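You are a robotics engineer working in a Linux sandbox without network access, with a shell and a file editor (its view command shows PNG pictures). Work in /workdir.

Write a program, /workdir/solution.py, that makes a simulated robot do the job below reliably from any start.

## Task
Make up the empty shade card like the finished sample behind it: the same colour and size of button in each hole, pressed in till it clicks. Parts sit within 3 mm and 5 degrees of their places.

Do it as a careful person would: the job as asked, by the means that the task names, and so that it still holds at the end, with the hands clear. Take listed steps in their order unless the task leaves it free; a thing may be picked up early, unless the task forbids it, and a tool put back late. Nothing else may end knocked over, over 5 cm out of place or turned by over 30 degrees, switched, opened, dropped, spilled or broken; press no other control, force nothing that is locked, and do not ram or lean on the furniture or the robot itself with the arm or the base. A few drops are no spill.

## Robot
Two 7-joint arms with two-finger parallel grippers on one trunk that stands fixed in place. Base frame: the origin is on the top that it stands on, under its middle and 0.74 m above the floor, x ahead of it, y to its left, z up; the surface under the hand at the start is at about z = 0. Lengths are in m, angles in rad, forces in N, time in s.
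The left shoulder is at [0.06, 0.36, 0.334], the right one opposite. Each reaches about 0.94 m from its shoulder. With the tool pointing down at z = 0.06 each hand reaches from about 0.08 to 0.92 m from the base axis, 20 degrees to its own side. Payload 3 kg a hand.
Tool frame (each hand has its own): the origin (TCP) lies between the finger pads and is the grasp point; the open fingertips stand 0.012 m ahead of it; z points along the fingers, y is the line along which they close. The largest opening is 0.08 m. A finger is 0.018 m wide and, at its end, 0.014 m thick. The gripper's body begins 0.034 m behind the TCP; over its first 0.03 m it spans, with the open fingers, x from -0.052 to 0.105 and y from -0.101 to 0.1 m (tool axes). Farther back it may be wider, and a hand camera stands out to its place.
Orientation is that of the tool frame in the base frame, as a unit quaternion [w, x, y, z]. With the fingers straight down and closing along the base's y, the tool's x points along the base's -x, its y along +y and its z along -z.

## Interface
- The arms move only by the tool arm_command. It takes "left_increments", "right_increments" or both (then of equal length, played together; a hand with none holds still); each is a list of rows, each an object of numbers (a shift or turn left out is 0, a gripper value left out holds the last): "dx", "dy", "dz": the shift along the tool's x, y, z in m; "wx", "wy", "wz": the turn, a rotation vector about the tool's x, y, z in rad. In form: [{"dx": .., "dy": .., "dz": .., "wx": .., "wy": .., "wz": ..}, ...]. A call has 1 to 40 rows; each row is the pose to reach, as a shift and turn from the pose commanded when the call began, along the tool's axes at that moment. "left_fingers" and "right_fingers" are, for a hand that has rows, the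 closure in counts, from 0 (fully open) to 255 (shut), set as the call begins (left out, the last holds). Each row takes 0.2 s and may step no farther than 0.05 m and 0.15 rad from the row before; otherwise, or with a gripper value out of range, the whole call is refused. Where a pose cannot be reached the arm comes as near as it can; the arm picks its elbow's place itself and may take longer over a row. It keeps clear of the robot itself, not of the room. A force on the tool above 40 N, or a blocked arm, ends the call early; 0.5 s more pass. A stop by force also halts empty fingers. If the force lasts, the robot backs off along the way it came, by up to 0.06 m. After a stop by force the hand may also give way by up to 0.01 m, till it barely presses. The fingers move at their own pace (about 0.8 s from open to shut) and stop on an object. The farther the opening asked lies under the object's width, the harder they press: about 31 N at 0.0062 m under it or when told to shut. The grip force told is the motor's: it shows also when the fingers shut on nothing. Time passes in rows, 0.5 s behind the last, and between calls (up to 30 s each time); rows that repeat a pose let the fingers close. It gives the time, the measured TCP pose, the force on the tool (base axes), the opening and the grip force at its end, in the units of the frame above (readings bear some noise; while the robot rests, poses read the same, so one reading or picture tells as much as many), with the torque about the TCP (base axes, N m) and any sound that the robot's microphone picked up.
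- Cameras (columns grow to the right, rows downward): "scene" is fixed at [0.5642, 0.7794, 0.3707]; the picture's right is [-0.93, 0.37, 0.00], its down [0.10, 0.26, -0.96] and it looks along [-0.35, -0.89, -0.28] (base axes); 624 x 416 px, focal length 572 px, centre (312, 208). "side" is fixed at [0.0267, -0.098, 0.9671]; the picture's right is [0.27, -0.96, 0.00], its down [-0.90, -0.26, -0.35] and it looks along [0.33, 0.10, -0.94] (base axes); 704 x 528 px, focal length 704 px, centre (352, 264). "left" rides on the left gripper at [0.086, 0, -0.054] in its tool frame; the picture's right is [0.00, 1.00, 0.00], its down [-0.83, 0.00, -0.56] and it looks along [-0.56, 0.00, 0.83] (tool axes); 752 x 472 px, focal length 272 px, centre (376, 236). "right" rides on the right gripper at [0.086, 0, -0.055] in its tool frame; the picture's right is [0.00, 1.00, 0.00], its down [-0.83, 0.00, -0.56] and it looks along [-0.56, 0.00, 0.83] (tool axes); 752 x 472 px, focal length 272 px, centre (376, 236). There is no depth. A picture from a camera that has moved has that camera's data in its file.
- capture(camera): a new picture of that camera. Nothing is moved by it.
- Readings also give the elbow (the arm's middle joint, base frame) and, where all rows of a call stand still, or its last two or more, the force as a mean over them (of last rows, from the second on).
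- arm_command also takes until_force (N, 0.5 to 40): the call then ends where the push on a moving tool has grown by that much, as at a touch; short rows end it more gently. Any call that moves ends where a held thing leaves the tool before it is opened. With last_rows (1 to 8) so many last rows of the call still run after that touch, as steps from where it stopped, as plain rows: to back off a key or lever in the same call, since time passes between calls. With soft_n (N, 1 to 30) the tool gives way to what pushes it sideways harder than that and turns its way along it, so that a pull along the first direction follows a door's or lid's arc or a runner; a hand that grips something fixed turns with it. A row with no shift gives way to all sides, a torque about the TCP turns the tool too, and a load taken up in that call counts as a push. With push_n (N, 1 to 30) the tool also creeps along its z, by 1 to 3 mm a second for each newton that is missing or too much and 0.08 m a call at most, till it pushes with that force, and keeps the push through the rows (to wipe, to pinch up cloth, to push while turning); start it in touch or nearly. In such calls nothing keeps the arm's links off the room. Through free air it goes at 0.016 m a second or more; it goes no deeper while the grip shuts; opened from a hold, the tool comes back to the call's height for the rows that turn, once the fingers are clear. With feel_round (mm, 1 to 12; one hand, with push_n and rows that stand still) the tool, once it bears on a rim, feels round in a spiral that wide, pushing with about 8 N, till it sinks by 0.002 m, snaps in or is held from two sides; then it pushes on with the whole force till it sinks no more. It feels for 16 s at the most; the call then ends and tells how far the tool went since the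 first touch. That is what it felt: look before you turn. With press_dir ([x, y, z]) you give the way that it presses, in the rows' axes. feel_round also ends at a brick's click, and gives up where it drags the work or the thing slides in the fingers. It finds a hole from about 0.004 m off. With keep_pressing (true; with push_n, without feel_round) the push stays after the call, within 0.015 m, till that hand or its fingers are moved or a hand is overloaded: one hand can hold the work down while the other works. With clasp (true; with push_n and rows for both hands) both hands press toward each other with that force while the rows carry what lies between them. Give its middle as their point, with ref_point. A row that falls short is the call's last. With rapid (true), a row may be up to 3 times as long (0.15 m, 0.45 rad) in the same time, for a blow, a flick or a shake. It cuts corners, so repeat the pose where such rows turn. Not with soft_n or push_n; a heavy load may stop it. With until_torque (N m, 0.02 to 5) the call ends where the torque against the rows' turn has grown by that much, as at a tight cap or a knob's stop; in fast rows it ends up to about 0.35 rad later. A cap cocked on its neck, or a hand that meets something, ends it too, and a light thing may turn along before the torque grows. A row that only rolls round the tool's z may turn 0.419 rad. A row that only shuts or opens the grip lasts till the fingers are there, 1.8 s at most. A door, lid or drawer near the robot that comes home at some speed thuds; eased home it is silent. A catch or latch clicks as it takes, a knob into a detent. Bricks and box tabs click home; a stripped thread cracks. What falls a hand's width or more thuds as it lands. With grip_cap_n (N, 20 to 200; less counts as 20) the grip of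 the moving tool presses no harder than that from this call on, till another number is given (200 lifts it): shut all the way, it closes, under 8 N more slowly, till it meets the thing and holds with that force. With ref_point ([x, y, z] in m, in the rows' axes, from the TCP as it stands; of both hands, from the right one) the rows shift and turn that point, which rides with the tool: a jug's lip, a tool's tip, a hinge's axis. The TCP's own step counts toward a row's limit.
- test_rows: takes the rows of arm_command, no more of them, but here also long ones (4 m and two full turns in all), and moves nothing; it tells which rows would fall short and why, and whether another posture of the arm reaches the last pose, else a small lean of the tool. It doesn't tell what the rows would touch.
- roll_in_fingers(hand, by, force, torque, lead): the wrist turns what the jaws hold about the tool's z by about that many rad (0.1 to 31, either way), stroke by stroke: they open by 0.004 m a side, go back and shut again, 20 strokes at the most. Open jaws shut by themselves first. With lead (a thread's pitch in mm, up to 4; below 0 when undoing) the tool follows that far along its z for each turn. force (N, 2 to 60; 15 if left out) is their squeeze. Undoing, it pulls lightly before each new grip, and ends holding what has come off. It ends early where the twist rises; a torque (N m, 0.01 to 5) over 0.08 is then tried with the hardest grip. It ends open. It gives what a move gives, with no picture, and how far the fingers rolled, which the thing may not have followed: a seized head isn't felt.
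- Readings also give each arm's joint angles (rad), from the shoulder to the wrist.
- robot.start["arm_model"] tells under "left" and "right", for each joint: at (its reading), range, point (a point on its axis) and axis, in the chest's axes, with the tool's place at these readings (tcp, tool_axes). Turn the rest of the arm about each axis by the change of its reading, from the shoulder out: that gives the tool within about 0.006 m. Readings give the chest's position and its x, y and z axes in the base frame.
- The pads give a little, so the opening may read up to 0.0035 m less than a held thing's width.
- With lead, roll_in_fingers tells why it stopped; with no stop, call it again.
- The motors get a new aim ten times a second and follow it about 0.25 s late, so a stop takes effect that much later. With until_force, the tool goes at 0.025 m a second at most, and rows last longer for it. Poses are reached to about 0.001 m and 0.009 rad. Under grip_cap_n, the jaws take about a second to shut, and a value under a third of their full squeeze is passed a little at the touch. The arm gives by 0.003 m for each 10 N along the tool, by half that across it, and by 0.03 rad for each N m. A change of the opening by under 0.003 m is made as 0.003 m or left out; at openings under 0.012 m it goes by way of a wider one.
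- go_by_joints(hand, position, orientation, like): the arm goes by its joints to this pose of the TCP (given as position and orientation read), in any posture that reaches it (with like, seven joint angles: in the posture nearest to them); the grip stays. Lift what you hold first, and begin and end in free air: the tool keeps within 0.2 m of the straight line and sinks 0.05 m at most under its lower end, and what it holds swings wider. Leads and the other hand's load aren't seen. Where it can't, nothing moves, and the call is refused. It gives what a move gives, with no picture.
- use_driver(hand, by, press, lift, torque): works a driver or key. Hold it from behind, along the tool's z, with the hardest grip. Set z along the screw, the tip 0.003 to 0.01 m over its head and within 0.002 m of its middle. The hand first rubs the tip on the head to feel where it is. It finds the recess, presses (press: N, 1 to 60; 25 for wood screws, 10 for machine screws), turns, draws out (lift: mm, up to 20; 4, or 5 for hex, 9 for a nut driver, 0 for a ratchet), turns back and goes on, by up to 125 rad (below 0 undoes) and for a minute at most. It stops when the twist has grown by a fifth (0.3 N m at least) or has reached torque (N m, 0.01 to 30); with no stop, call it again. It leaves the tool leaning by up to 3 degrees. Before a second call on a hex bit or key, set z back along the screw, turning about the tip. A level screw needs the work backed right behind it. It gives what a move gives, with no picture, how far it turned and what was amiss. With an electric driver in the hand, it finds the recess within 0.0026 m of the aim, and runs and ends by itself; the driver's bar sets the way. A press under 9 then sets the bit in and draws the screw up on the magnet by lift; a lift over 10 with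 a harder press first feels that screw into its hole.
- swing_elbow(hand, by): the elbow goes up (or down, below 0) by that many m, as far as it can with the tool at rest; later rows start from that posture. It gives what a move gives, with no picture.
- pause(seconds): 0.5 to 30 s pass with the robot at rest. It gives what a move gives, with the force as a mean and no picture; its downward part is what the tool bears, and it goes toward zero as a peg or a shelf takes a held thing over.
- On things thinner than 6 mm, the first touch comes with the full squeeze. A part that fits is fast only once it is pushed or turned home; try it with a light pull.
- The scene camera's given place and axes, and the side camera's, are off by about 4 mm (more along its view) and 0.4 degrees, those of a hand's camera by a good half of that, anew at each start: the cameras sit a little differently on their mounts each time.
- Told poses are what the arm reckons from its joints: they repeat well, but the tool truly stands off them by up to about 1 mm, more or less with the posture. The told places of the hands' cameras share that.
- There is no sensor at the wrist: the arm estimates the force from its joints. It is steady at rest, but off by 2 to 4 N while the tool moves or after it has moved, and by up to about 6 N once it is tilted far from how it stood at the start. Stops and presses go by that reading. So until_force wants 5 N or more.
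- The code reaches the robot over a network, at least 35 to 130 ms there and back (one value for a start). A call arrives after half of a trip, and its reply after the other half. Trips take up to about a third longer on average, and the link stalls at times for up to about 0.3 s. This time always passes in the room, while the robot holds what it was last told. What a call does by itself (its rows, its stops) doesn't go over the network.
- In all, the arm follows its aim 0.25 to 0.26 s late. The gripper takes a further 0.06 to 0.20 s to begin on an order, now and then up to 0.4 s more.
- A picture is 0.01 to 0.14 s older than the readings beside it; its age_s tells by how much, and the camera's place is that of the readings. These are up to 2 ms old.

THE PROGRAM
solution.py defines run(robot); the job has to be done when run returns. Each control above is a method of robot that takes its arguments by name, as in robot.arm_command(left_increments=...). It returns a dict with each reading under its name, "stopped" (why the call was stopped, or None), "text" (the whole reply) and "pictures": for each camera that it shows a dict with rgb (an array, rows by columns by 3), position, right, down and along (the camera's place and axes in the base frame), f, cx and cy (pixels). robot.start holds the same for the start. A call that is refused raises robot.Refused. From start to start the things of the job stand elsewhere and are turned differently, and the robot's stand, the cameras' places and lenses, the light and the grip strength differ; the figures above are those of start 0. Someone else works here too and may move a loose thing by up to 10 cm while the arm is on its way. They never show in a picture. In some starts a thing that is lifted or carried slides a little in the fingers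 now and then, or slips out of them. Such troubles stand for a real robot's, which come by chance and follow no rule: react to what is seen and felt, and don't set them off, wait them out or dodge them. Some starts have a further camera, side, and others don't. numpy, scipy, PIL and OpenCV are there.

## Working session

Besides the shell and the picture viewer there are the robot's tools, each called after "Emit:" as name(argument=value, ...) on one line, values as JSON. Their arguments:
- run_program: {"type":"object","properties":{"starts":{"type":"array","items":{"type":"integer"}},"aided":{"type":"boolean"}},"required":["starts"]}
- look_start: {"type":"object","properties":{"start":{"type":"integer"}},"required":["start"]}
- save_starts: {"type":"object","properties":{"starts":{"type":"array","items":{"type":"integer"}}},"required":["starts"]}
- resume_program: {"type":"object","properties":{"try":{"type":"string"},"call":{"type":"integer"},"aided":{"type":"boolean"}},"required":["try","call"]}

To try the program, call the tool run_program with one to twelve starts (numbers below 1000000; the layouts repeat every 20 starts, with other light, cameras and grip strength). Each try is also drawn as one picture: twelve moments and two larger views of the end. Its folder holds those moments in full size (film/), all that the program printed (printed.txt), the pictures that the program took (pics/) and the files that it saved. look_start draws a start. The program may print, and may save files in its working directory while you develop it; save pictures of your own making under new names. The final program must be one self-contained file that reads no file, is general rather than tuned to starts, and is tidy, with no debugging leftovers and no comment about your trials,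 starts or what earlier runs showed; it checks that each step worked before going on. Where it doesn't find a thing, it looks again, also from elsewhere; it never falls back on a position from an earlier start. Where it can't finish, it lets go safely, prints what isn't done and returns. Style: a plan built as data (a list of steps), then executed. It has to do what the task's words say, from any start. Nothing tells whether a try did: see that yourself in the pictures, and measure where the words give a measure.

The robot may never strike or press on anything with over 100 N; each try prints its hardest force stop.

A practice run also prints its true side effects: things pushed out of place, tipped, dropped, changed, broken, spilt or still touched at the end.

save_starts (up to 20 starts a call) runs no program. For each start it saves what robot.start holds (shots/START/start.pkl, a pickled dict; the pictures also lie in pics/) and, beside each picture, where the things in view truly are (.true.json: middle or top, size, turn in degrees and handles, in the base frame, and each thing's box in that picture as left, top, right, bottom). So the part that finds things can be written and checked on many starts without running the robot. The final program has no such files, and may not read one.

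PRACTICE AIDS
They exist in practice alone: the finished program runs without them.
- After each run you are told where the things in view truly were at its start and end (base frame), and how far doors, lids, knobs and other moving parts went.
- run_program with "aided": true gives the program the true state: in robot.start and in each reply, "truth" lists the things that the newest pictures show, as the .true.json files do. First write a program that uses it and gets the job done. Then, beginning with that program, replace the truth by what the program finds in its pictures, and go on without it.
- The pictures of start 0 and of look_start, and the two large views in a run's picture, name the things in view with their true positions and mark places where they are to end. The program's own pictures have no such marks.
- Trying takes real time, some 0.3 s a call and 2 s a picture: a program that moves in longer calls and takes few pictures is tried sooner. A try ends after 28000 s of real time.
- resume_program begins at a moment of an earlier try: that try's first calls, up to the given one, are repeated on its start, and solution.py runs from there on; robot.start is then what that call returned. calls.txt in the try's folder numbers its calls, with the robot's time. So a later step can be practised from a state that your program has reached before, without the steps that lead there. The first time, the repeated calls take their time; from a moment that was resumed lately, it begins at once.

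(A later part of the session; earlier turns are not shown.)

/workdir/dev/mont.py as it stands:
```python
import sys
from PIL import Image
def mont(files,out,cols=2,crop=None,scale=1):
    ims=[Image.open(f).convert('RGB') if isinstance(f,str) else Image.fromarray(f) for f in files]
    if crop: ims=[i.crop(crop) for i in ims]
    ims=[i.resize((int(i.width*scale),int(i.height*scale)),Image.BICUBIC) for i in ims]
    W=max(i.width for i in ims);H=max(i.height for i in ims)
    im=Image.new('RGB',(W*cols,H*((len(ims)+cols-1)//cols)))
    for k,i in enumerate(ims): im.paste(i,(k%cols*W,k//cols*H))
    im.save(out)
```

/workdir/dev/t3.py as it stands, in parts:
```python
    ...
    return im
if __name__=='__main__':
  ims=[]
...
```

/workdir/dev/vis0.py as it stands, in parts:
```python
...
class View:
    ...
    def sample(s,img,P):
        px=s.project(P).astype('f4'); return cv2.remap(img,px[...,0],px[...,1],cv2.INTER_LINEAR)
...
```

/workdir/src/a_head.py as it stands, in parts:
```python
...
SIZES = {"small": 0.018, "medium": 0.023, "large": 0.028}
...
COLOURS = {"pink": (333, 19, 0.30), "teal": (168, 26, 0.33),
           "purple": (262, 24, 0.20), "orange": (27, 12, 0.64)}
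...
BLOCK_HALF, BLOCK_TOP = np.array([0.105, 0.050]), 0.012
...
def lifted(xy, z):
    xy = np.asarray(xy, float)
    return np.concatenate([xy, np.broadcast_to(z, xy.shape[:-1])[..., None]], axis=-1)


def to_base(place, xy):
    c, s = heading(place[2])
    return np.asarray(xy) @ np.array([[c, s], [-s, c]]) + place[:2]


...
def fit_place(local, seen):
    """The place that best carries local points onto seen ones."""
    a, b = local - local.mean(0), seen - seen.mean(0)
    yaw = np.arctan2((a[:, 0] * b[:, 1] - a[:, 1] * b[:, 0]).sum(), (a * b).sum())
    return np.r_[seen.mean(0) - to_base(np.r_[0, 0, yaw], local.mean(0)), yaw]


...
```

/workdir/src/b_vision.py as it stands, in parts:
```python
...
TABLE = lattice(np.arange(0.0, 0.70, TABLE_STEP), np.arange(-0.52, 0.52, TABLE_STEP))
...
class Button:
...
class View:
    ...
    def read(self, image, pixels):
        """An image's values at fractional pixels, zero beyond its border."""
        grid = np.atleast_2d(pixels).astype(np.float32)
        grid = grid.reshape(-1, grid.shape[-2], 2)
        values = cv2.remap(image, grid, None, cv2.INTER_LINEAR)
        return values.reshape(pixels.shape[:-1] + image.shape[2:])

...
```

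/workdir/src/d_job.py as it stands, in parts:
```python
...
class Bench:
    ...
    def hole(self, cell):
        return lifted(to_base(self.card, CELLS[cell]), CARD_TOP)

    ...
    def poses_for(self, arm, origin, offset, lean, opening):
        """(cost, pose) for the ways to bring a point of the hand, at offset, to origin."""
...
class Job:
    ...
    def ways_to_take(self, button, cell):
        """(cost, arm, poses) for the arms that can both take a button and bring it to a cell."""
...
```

```bash
cd /workdir && python3 - <<'E'
import pickle,numpy as np
s,l=pickle.load(open('runs/009_start51/log.pkl','rb'))
for i in range(78,88):
    n,k,r=l[i]
    print(i,n,{a:(b if not isinstance(b,list) else len(b)) for a,b in k.items()},r.get('right_position'),r.get('right_contact_force'),r.get('right_ft_torque'),r.get('right_width'),r.get('right_joint angles'),r.get('stopped'))
print([ (i,r['stopped'][:80]) for i,(n,k,r) in enumerate(l) if r.get('stopped') and 'limit' in r['stopped']])
import sys; sys.path.insert(0,'dev')
from mont import mont
mont(['runs/009_start45/pics/015_right.png','runs/009_start45/pics/032_left.png',l[82][2]['pictures']['right']['rgb'] if l[82][0]=='capture' else l[83][2]['pictures']['right']['rgb'],'runs/009_start45/pics/000_scene.png'],'dev/a.png')
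E
sed -n 30,40p runs/009_start51/debug.txt | cut -c1-200
```

```text
78 arm_command {'right_increments': 1, 'right_fingers': 185} [0.3088, -0.078, 0.0284] [-0.1, -2.0, -1.0] [0.0, -0.05, 0.01] 0.0224 [0.218, 0.367, 0.433, 2.686, -0.869, 0.188, 0.634] None
79 test_rows {'right_increments': 5} None None None None None None
80 test_rows {'right_increments': 7} None None None None None None
81 arm_command {'right_increments': 13, 'right_fingers': 153} [0.3339, -0.2678, 0.0618] [0.9, -1.8, -0.1] [0.12, 0.06, 0.04] 0.0325 [1.405, 0.091, -0.874, 3.002, 0.672, 0.106, -0.459] None
82 capture {'camera': 'right'} None None None None None None
83 arm_command {'right_increments': 2, 'until_force': 12} [0.3338, -0.2676, 0.0264] [0.2, -1.8, 0.2] [0.09, -0.06, 0.02] 0.0325 [1.018, 0.297, -0.361, 2.845, 1.381, 0.103, -1.031] None
84 arm_command {'right_increments': 1, 'right_fingers': 255} [0.3338, -0.2678, 0.0269] [-0.5, -1.2, 2.3] [0.05, -0.03, -0.04] 0.0165 [1.019, 0.295, -0.365, 2.848, 1.374, 0.103, -1.025] stopped in row 1 (right hand): the force on the tool passed its limit at 40 N (the readings are from after the stop); the commanded pose is now the measured one
85 test_rows {'right_increments': 5} None None None None None None
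86 arm_command {'right_increments': 7} [0.3004, -0.1238, 0.0611] [0.6, -1.5, -0.4] [0.06, -0.08, -0.01] 0.0165 [2.276, 0.518, -1.19, 2.779, 1.281, 0.497, -0.885] None
87 capture {'camera': 'right'} None None None None None None
[(84, 'stopped in row 1 (right hand): the force on the tool passed its limit at 40 N (t'), (98, 'stopped in row 2 (right hand): the force on the tool passed its limit at 40 N (t')]
[78] press [-0.3 -0.6  0.6] snap True
[79] STEP fill [3]
[80]    test right hand would fall short: row 3 (row 3: joint 4 at its end (1 is at the shoulder); short by 0.012 m and 0.035 rad; another posture of the arm reach
[83] seen right [ 0.33 -0.27  0.03  0.32  0.  ] Button(colour='orange', size='small', origin=array([ 0.33327544, -0.26830692,  0.012     ])) [-0.4 -0.1 -0. ]
[85]    -> 110.7 stopped in row 1 (right hand): the force on the tool passed its limit at 40 N (the readings are from after the None
[88] card 5 5 0.6666666666666666
[88] eyelet [ 0.3  -0.12  0.03  0.78  0.  ] [ 0.8 -0.5]
[88] load 0.31 [-0.9  0.4  0. ] [ 0.6 -0.  14.9]
[89]    -> 116.4 stopped in row 2 (right hand): the force on the tool changed by as much as was asked; the commanded pose now l snap
[89] press [-0.4 -0.1 -0. ] snap True
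[90] STEP fill [4]
```

View /workdir/dev/a.png

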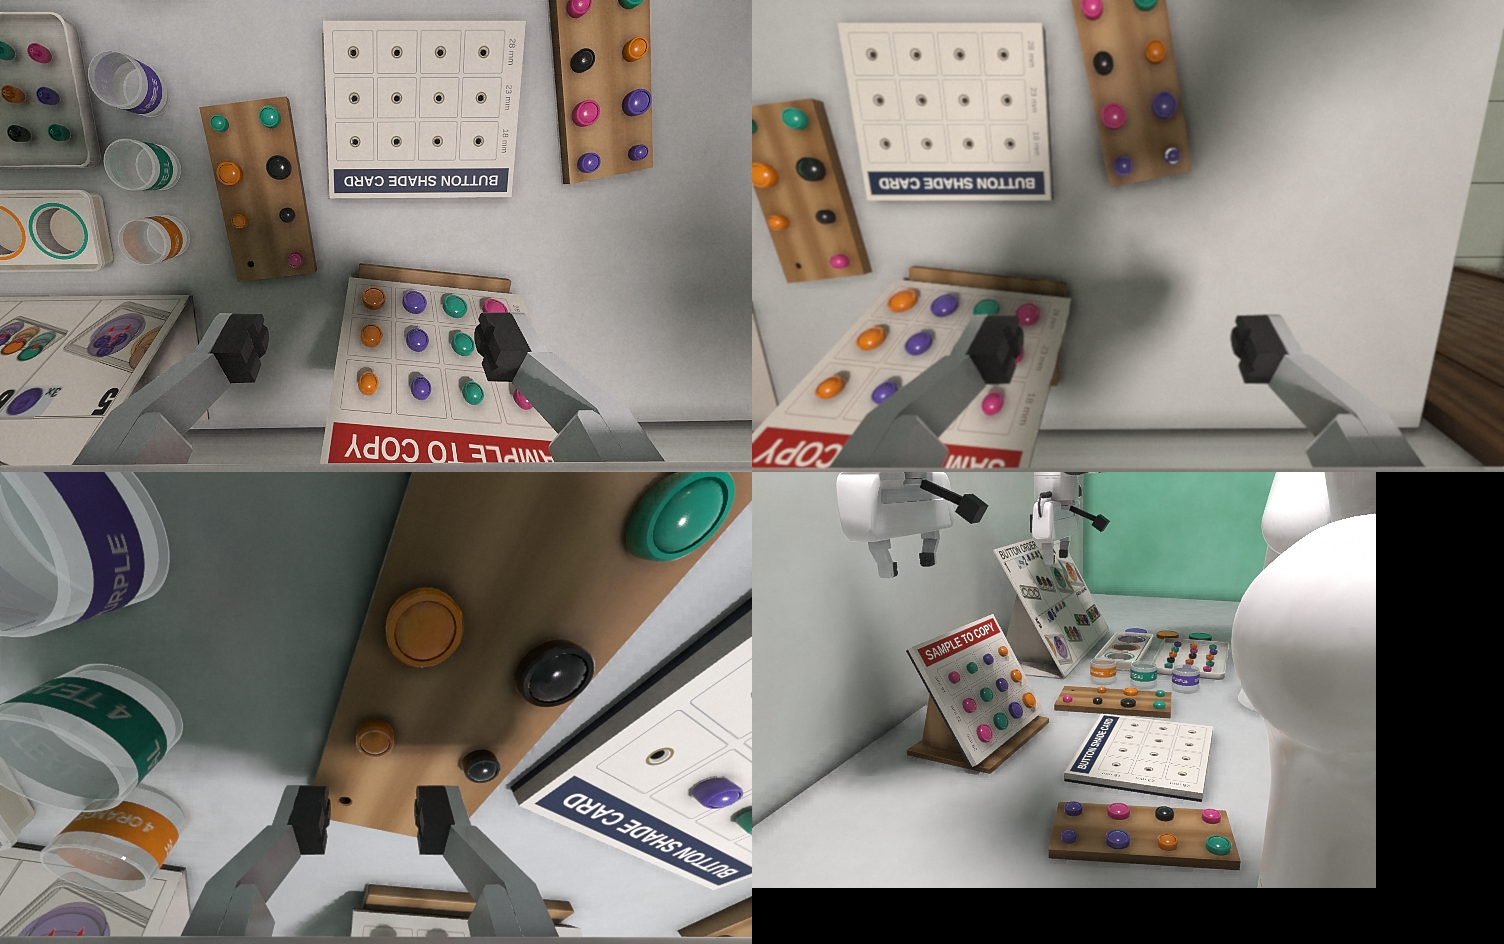

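```bash
cd /workdir && python3 - <<'E'
import pickle,numpy as np,glob
s,l=pickle.load(open('runs/009_start51/log.pkl','rb'))
for i in range(91,101):
    n,k,r=l[i]
    if n=='arm_command': print(i,n,{a:(b if not isinstance(b,list) else len(b)) for a,b in k.items()},r.get('right_position'),r.get('right_contact_force'),r.get('right_width'),r.get('right_joint angles'),r.get('heard'))
print(l[84][2]['text'])
for f in sorted(glob.glob('runs/009*/log.pkl')):
    s,l=pickle.load(open(f,'rb'))
    o=[]
    for n,k,r in l:
        if n=='arm_command' and k.get('until_force')==18:
            h='left' if 'left_increments' in k else 'right'
            o.append(round(r[h+'_contact_force'][2]))
    print(f,o)
E
```

```text
91 arm_command {'right_increments': 10, 'right_fingers': 137} [0.3166, 0.145, 0.063] [0.6, -2.1, -0.7] 0.0367 [2.047, 0.841, -0.944, 2.068, 1.018, 0.796, -0.642] None
93 arm_command {'right_increments': 2, 'until_force': 12} [0.3168, 0.1463, 0.026] [0.6, -1.7, 0.9] 0.0367 [1.983, 0.899, -0.859, 2.035, 1.072, 0.747, -0.672] None
94 arm_command {'right_increments': 1, 'right_fingers': 255} [0.3168, 0.1463, 0.0261] [0.3, -1.4, 1.0] 0.0216 [1.983, 0.899, -0.859, 2.035, 1.072, 0.747, -0.672] None
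96 arm_command {'right_increments': 7} [0.282, 0.0251, 0.0606] [0.6, -0.9, -0.1] 0.0216 [2.199, 0.611, -0.997, 2.473, 1.065, 0.586, -0.745] None
98 arm_command {'right_increments': 2, 'until_force': 18} [0.2832, 0.0255, 0.0279] [-0.5, -2.3, -0.3] 0.0216 [2.105, 0.688, -0.883, 2.431, 1.196, 0.564, -0.834] snap
99 arm_command {'right_increments': 1, 'right_fingers': 169} [0.2833, 0.0256, 0.0279] [1.3, -1.5, 0.2] 0.0266 [2.112, 0.693, -0.885, 2.431, 1.196, 0.555, -0.819] None
t: 110.7
left_position: [0.4202, 0.3802, 0.5592]
left_orientation: [0.001, -0.001, 1.0, -0.001]
left_contact_force: [-1.2, -0.9, 1.0]
left_ft_torque: [0.29, -0.07, -0.07]
left_width: 0.0798
left_gripper_force: 0.1
left_joint angles: [0.04, -0.571, -0.065, 2.037, -0.033, 1.674, -0.016]
left_elbow: [-0.0411, 0.3691, 0.6439]
right_position: [0.3338, -0.2678, 0.0269]
right_orientation: [-0.001, -0.161, 0.987, -0.002]
right_contact_force: [-0.5, -1.2, 2.3]
right_ft_torque: [0.05, -0.03, -0.04]
right_width: 0.0165
right_gripper_force: 29.1
right_joint angles: [1.019, 0.295, -0.365, 2.848, 1.374, 0.103, -1.025]
right_elbow: [0.172, -0.234, 0.6139]
right joints allow a turn about the tool's z of: [3.142, -4.538]
chest position: [0.0, -0.0001, 0.3341]
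chest axes: [[1.0, 0.0, 0.0], [0.0, 1.0, 0.0], [0.0, 0.0, 1.0]]
stops so far: 1, the hardest at 40 N
stopped in row 1 (right hand): the force on the tool passed its limit at 40 N (the readings are from after the stop); the commanded pose is now the measured one
runs/009_start42/log.pkl [2, 2, 2, 2, 0, 0, 2, 0, 1, 3, 12, 4, 0]
runs/009_start43/log.pkl [0, 2, -4, 1, -1, 4, 4]
runs/009_start44/log.pkl [3, 1, -5, 1, 2, 2, 1, -2, 1, 2, 1, 1]
runs/009_start45/log.pkl [2, 2, 3, 2, -1]
runs/009_start51/log.pkl [1, 1, -2, 0, 4, 1, 3, -1, 3, 2, -1]
runs/009_start52/log.pkl [1, 1, 17, 4, 2, -2, -4, -2, -1, 4, 1, 0, -2]
```

```bash
cd /workdir && cat dev/t6.py; python3 - <<'E'
import json,glob
for s in range(20):
    th={}
    bl=[]
    for f in glob.glob(f'shots/{s}/**/*.true.json',recursive=True):
        j=json.load(open(f))
        for t in (j if isinstance(j,list) else j.get('things',j)):
            if t['name']=='button block':
                if t['centre'] not in [b[0] for b in bl]: bl.append((t['centre'],t['yaw']))
            else: th[t['name']]=t
    print(s,'card',th['empty shade card']['centre'][:2],th['empty shade card']['yaw'],'sample',th['finished sample card']['centre'][:2] if 'finished sample card' in th else None,[(b[0][:2],b[1]) for b in bl], sum(n.endswith('button') for n in th))
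E
```

```text
exec(open('dev/t4.py').read().split('ims=[]')[0])
L=pickle.load(open('runs/003_start0/log.pkl','rb'))
data=[]
for tg,z0 in(('btn',.012),('hover',None),('grip',.012)):
  for i,((tag,n,r),d) in enumerate(zip([x for x in L if x[0]==tg],ds)):
    v=View(r['pictures'][n],m); z=z0
    if z is None: g=View([x for x in L if x[0]=='grip'][i][2]['pictures'][n],m); z=0.012+v.position[2]-g.position[2]
    data.append((tg,v,lifted(v.position[:2]+[0.0841,0.0003],z),d))
def marks(v,o,d,q):
    ch,zt,zs,zb,ri,rin0=q; r=d/2
    hull=v.project(o+np.vstack([lifted(circle(96)*a,b) for a,b in((r-ch,zt),(r,zs),(r,zb),(r-zb,0))]))
    px=[hull[(hull@OUTWARD.T).argmax(0)]]; nn=[OUTWARD]
    for rr,part in((r-ch,1),(r*ri+rin0,0)):
        p=v.project(o+lifted(circle(40)*rr,zt)); t=np.roll(p,-1,0)-np.roll(p,1,0); k=circle(40)[:,0]<0.3 if part else slice(None)
        px.append(p[k]); nn.append((t[:,::-1]*[1,-1])[k])
    nn=np.vstack(nn); return np.vstack(px),heading(2*np.arctan2(nn[:,1],nn[:,0]))
SH=lattice(np.arange(-3,3.1,.33),np.arange(-4,4.1,.33)).reshape(-1,2)
def best(v,o,d,q):
    px,nn=marks(v,o,d,q); return (v.read(v.edges,px[None]+SH[:,None])*nn).sum(2).mean(1).max()
q=np.array([.0009,.008,.007,.001,.8,0]); st=[.0001,.0002,.0002,.0002,.01,.0001]
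for it in range(3):
    for k in (0,2,3,4,5,1):
        c=[q+np.eye(6)[k]*st[k]*j for j in range(-4,5)]; s=[np.mean([best(v,o,d,x) for _,v,o,d in data]) for x in c]; q=c[int(np.argmax(s))]
    print(q,max(s))
for tg,v,o,d in data:
    ray=(o-v.position)/(o-v.position)[2]; ts=np.arange(-.004,.0041,.0002); s=[best(v,o+ray*t,d,q) for t in ts]; print(tg,d,round(max(s),2),round(ts[np.argmax(s)]*1e3,1),end=' | ')
0 card [0.296, -0.038] -94.0 sample [0.556, -0.082] [([0.371, 0.199], -113.0)] 12
1 card [0.287, -0.004] -79.0 sample [0.581, 0.061] [] 13
2 card [0.269, -0.046] -165.0 sample [0.571, -0.012] [([0.335, 0.2], -115.0)] 12
3 card [0.315, -0.052] 98.0 sample None [] 13
4 card [0.353, -0.052] -92.0 sample [0.57, 0.009] [([0.399, -0.239], -88.0)] 13
5 card [0.263, -0.071] -90.0 sample [0.529, -0.057] [] 12
6 card [0.298, -0.038] -91.0 sample [0.566, -0.108] [] 12
7 card [0.297, -0.054] -85.0 sample [0.553, -0.086] [] 12
8 card [0.311, 0.003] -98.0 sample [0.551, 0.001] [] 12
9 card [0.28, -0.011] 93.0 sample [0.533, -0.025] [] 12
10 card [0.326, -0.033] 83.0 sample [0.56, -0.117] [] 12
11 card [0.286, -0.042] -101.0 sample [0.571, -0.104] [([0.397, 0.187], -82.0)] 13
12 card [0.325, -0.002] -74.0 sample [0.568, 0.011] [] 13
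13 card [0.306, -0.041] -78.0 sample [0.552, 0.024] [] 13
14 card [0.266, -0.036] -83.0 sample [0.529, -0.046] [] 13
15 card [0.294, -0.06] -93.0 sample [0.558, -0.128] [] 13
16 card [0.323, -0.063] -3.0 sample [0.568, 0.009] [] 12
17 card [0.288, -0.051] -94.0 sample [0.563, 0.0] [] 13
18 card [0.341, -0.066] -84.0 sample None [] 13
19 card [0.292, -0.065] 81.0 sample [0.58, -0.002] [] 12
```

```bash
cd /workdir && cat > dev/layouts.py <<'E'
import json,glob,pickle,sys
sys.path.insert(0,'/workdir/dev')
src=''.join(open(f).read() for f in sorted(glob.glob('/workdir/src/[a-z]_*.py')))
def DEBUG(*a): pass
exec(src)
LB={'large teal':(-.084,.029),'medium orange':(-.028,.029),'large purple':(.028,.029),'small purple':(.084,.029),'medium pink':(-.084,-.029),'medium black':(-.028,-.029),'large pink':(.028,-.029),'medium purple':(.084,-.029)}
RB={'medium teal':(-.084,.029),'large black':(-.028,.029),'small black':(.028,.029),'small pink':(.084,.029),'small teal':(-.084,-.029),'large orange':(-.028,-.029),'small orange':(.028,-.029)}
def layout(s):
    th={}
    for f in glob.glob(f'/workdir/shots/{s}/**/*.true.json',recursive=True):
        j=json.load(open(f))
        for t in (j if isinstance(j,list) else j.get('things',j)): th[t['name']]=t
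    class R: start=pickle.load(open(f'/workdir/shots/{s}/start.pkl','rb'))
    job=Job(R); b=job.bench
    c=th['empty shade card']; b.card=np.r_[c['centre'][:2],np.radians(c['yaw'])]
    c=th.get('finished sample card',dict(centre=[.58,-.04],yaw=-90)); b.sample=np.r_[c['centre'][:2],np.radians(c['yaw'])]
    b.sample[:2]=to_base(b.sample,(0,-.0115))
    for L in (LB,RB):
        k=[n for n in L if n+' button' in th]
        p=fit_place(np.array([L[n] for n in k]),np.array([th[n+' button']['centre'][:2] for n in k])); b.blocks.append(p)
        for n,xy in L.items():
            z,c=n.split(); b.stock.append(Button(c.replace('black','other'),z if c!='black' else 'large',lifted(to_base(p,xy),BLOCK_TOP)))
    b.wanted={4*r+c:(z,k) for r,z in enumerate(SIZES) for c,k in enumerate(COLOURS)}
    b.bare[:]=True; b.bare[(TABLE[...,1]<-.355)&(TABLE[...,0]>.2)]=False
    return job
if __name__=='__main__':
  for s in range(20):
    job=layout(s); b=job.bench; out=[]
    for cell,kind in b.wanted.items():
        bt=[x for x in b.stock if x.kind==kind][0]
        w=job.ways_to_take(bt,cell)
        if not w:
            off=np.array([0,0,.013])
            out.append((kind,np.round(bt.origin[:2],2).tolist(),'take',[a for a,arm in job.arms.items() if b.poses_for(arm,bt.origin,off,0,.04)],'put',[a for a,arm in job.arms.items() if b.poses_for(arm,b.hole(cell),off,0,.03)]))
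    print(s,out)
E
python3 dev/layouts.py
```

```text
0 []
1 []
2 []
3 []
4 []
5 []
6 [(('small', 'teal'), [0.17, -0.27], 'take', [], 'put', ['left', 'right'])]
7 [(('small', 'teal'), [0.17, -0.29], 'take', [], 'put', ['left', 'right'])]
8 []
9 []
10 []
11 []
12 []
13 []
14 []
15 []
16 []
17 []
18 [(('small', 'teal'), [0.18, -0.32], 'take', [], 'put', ['left', 'right'])]
19 []
```

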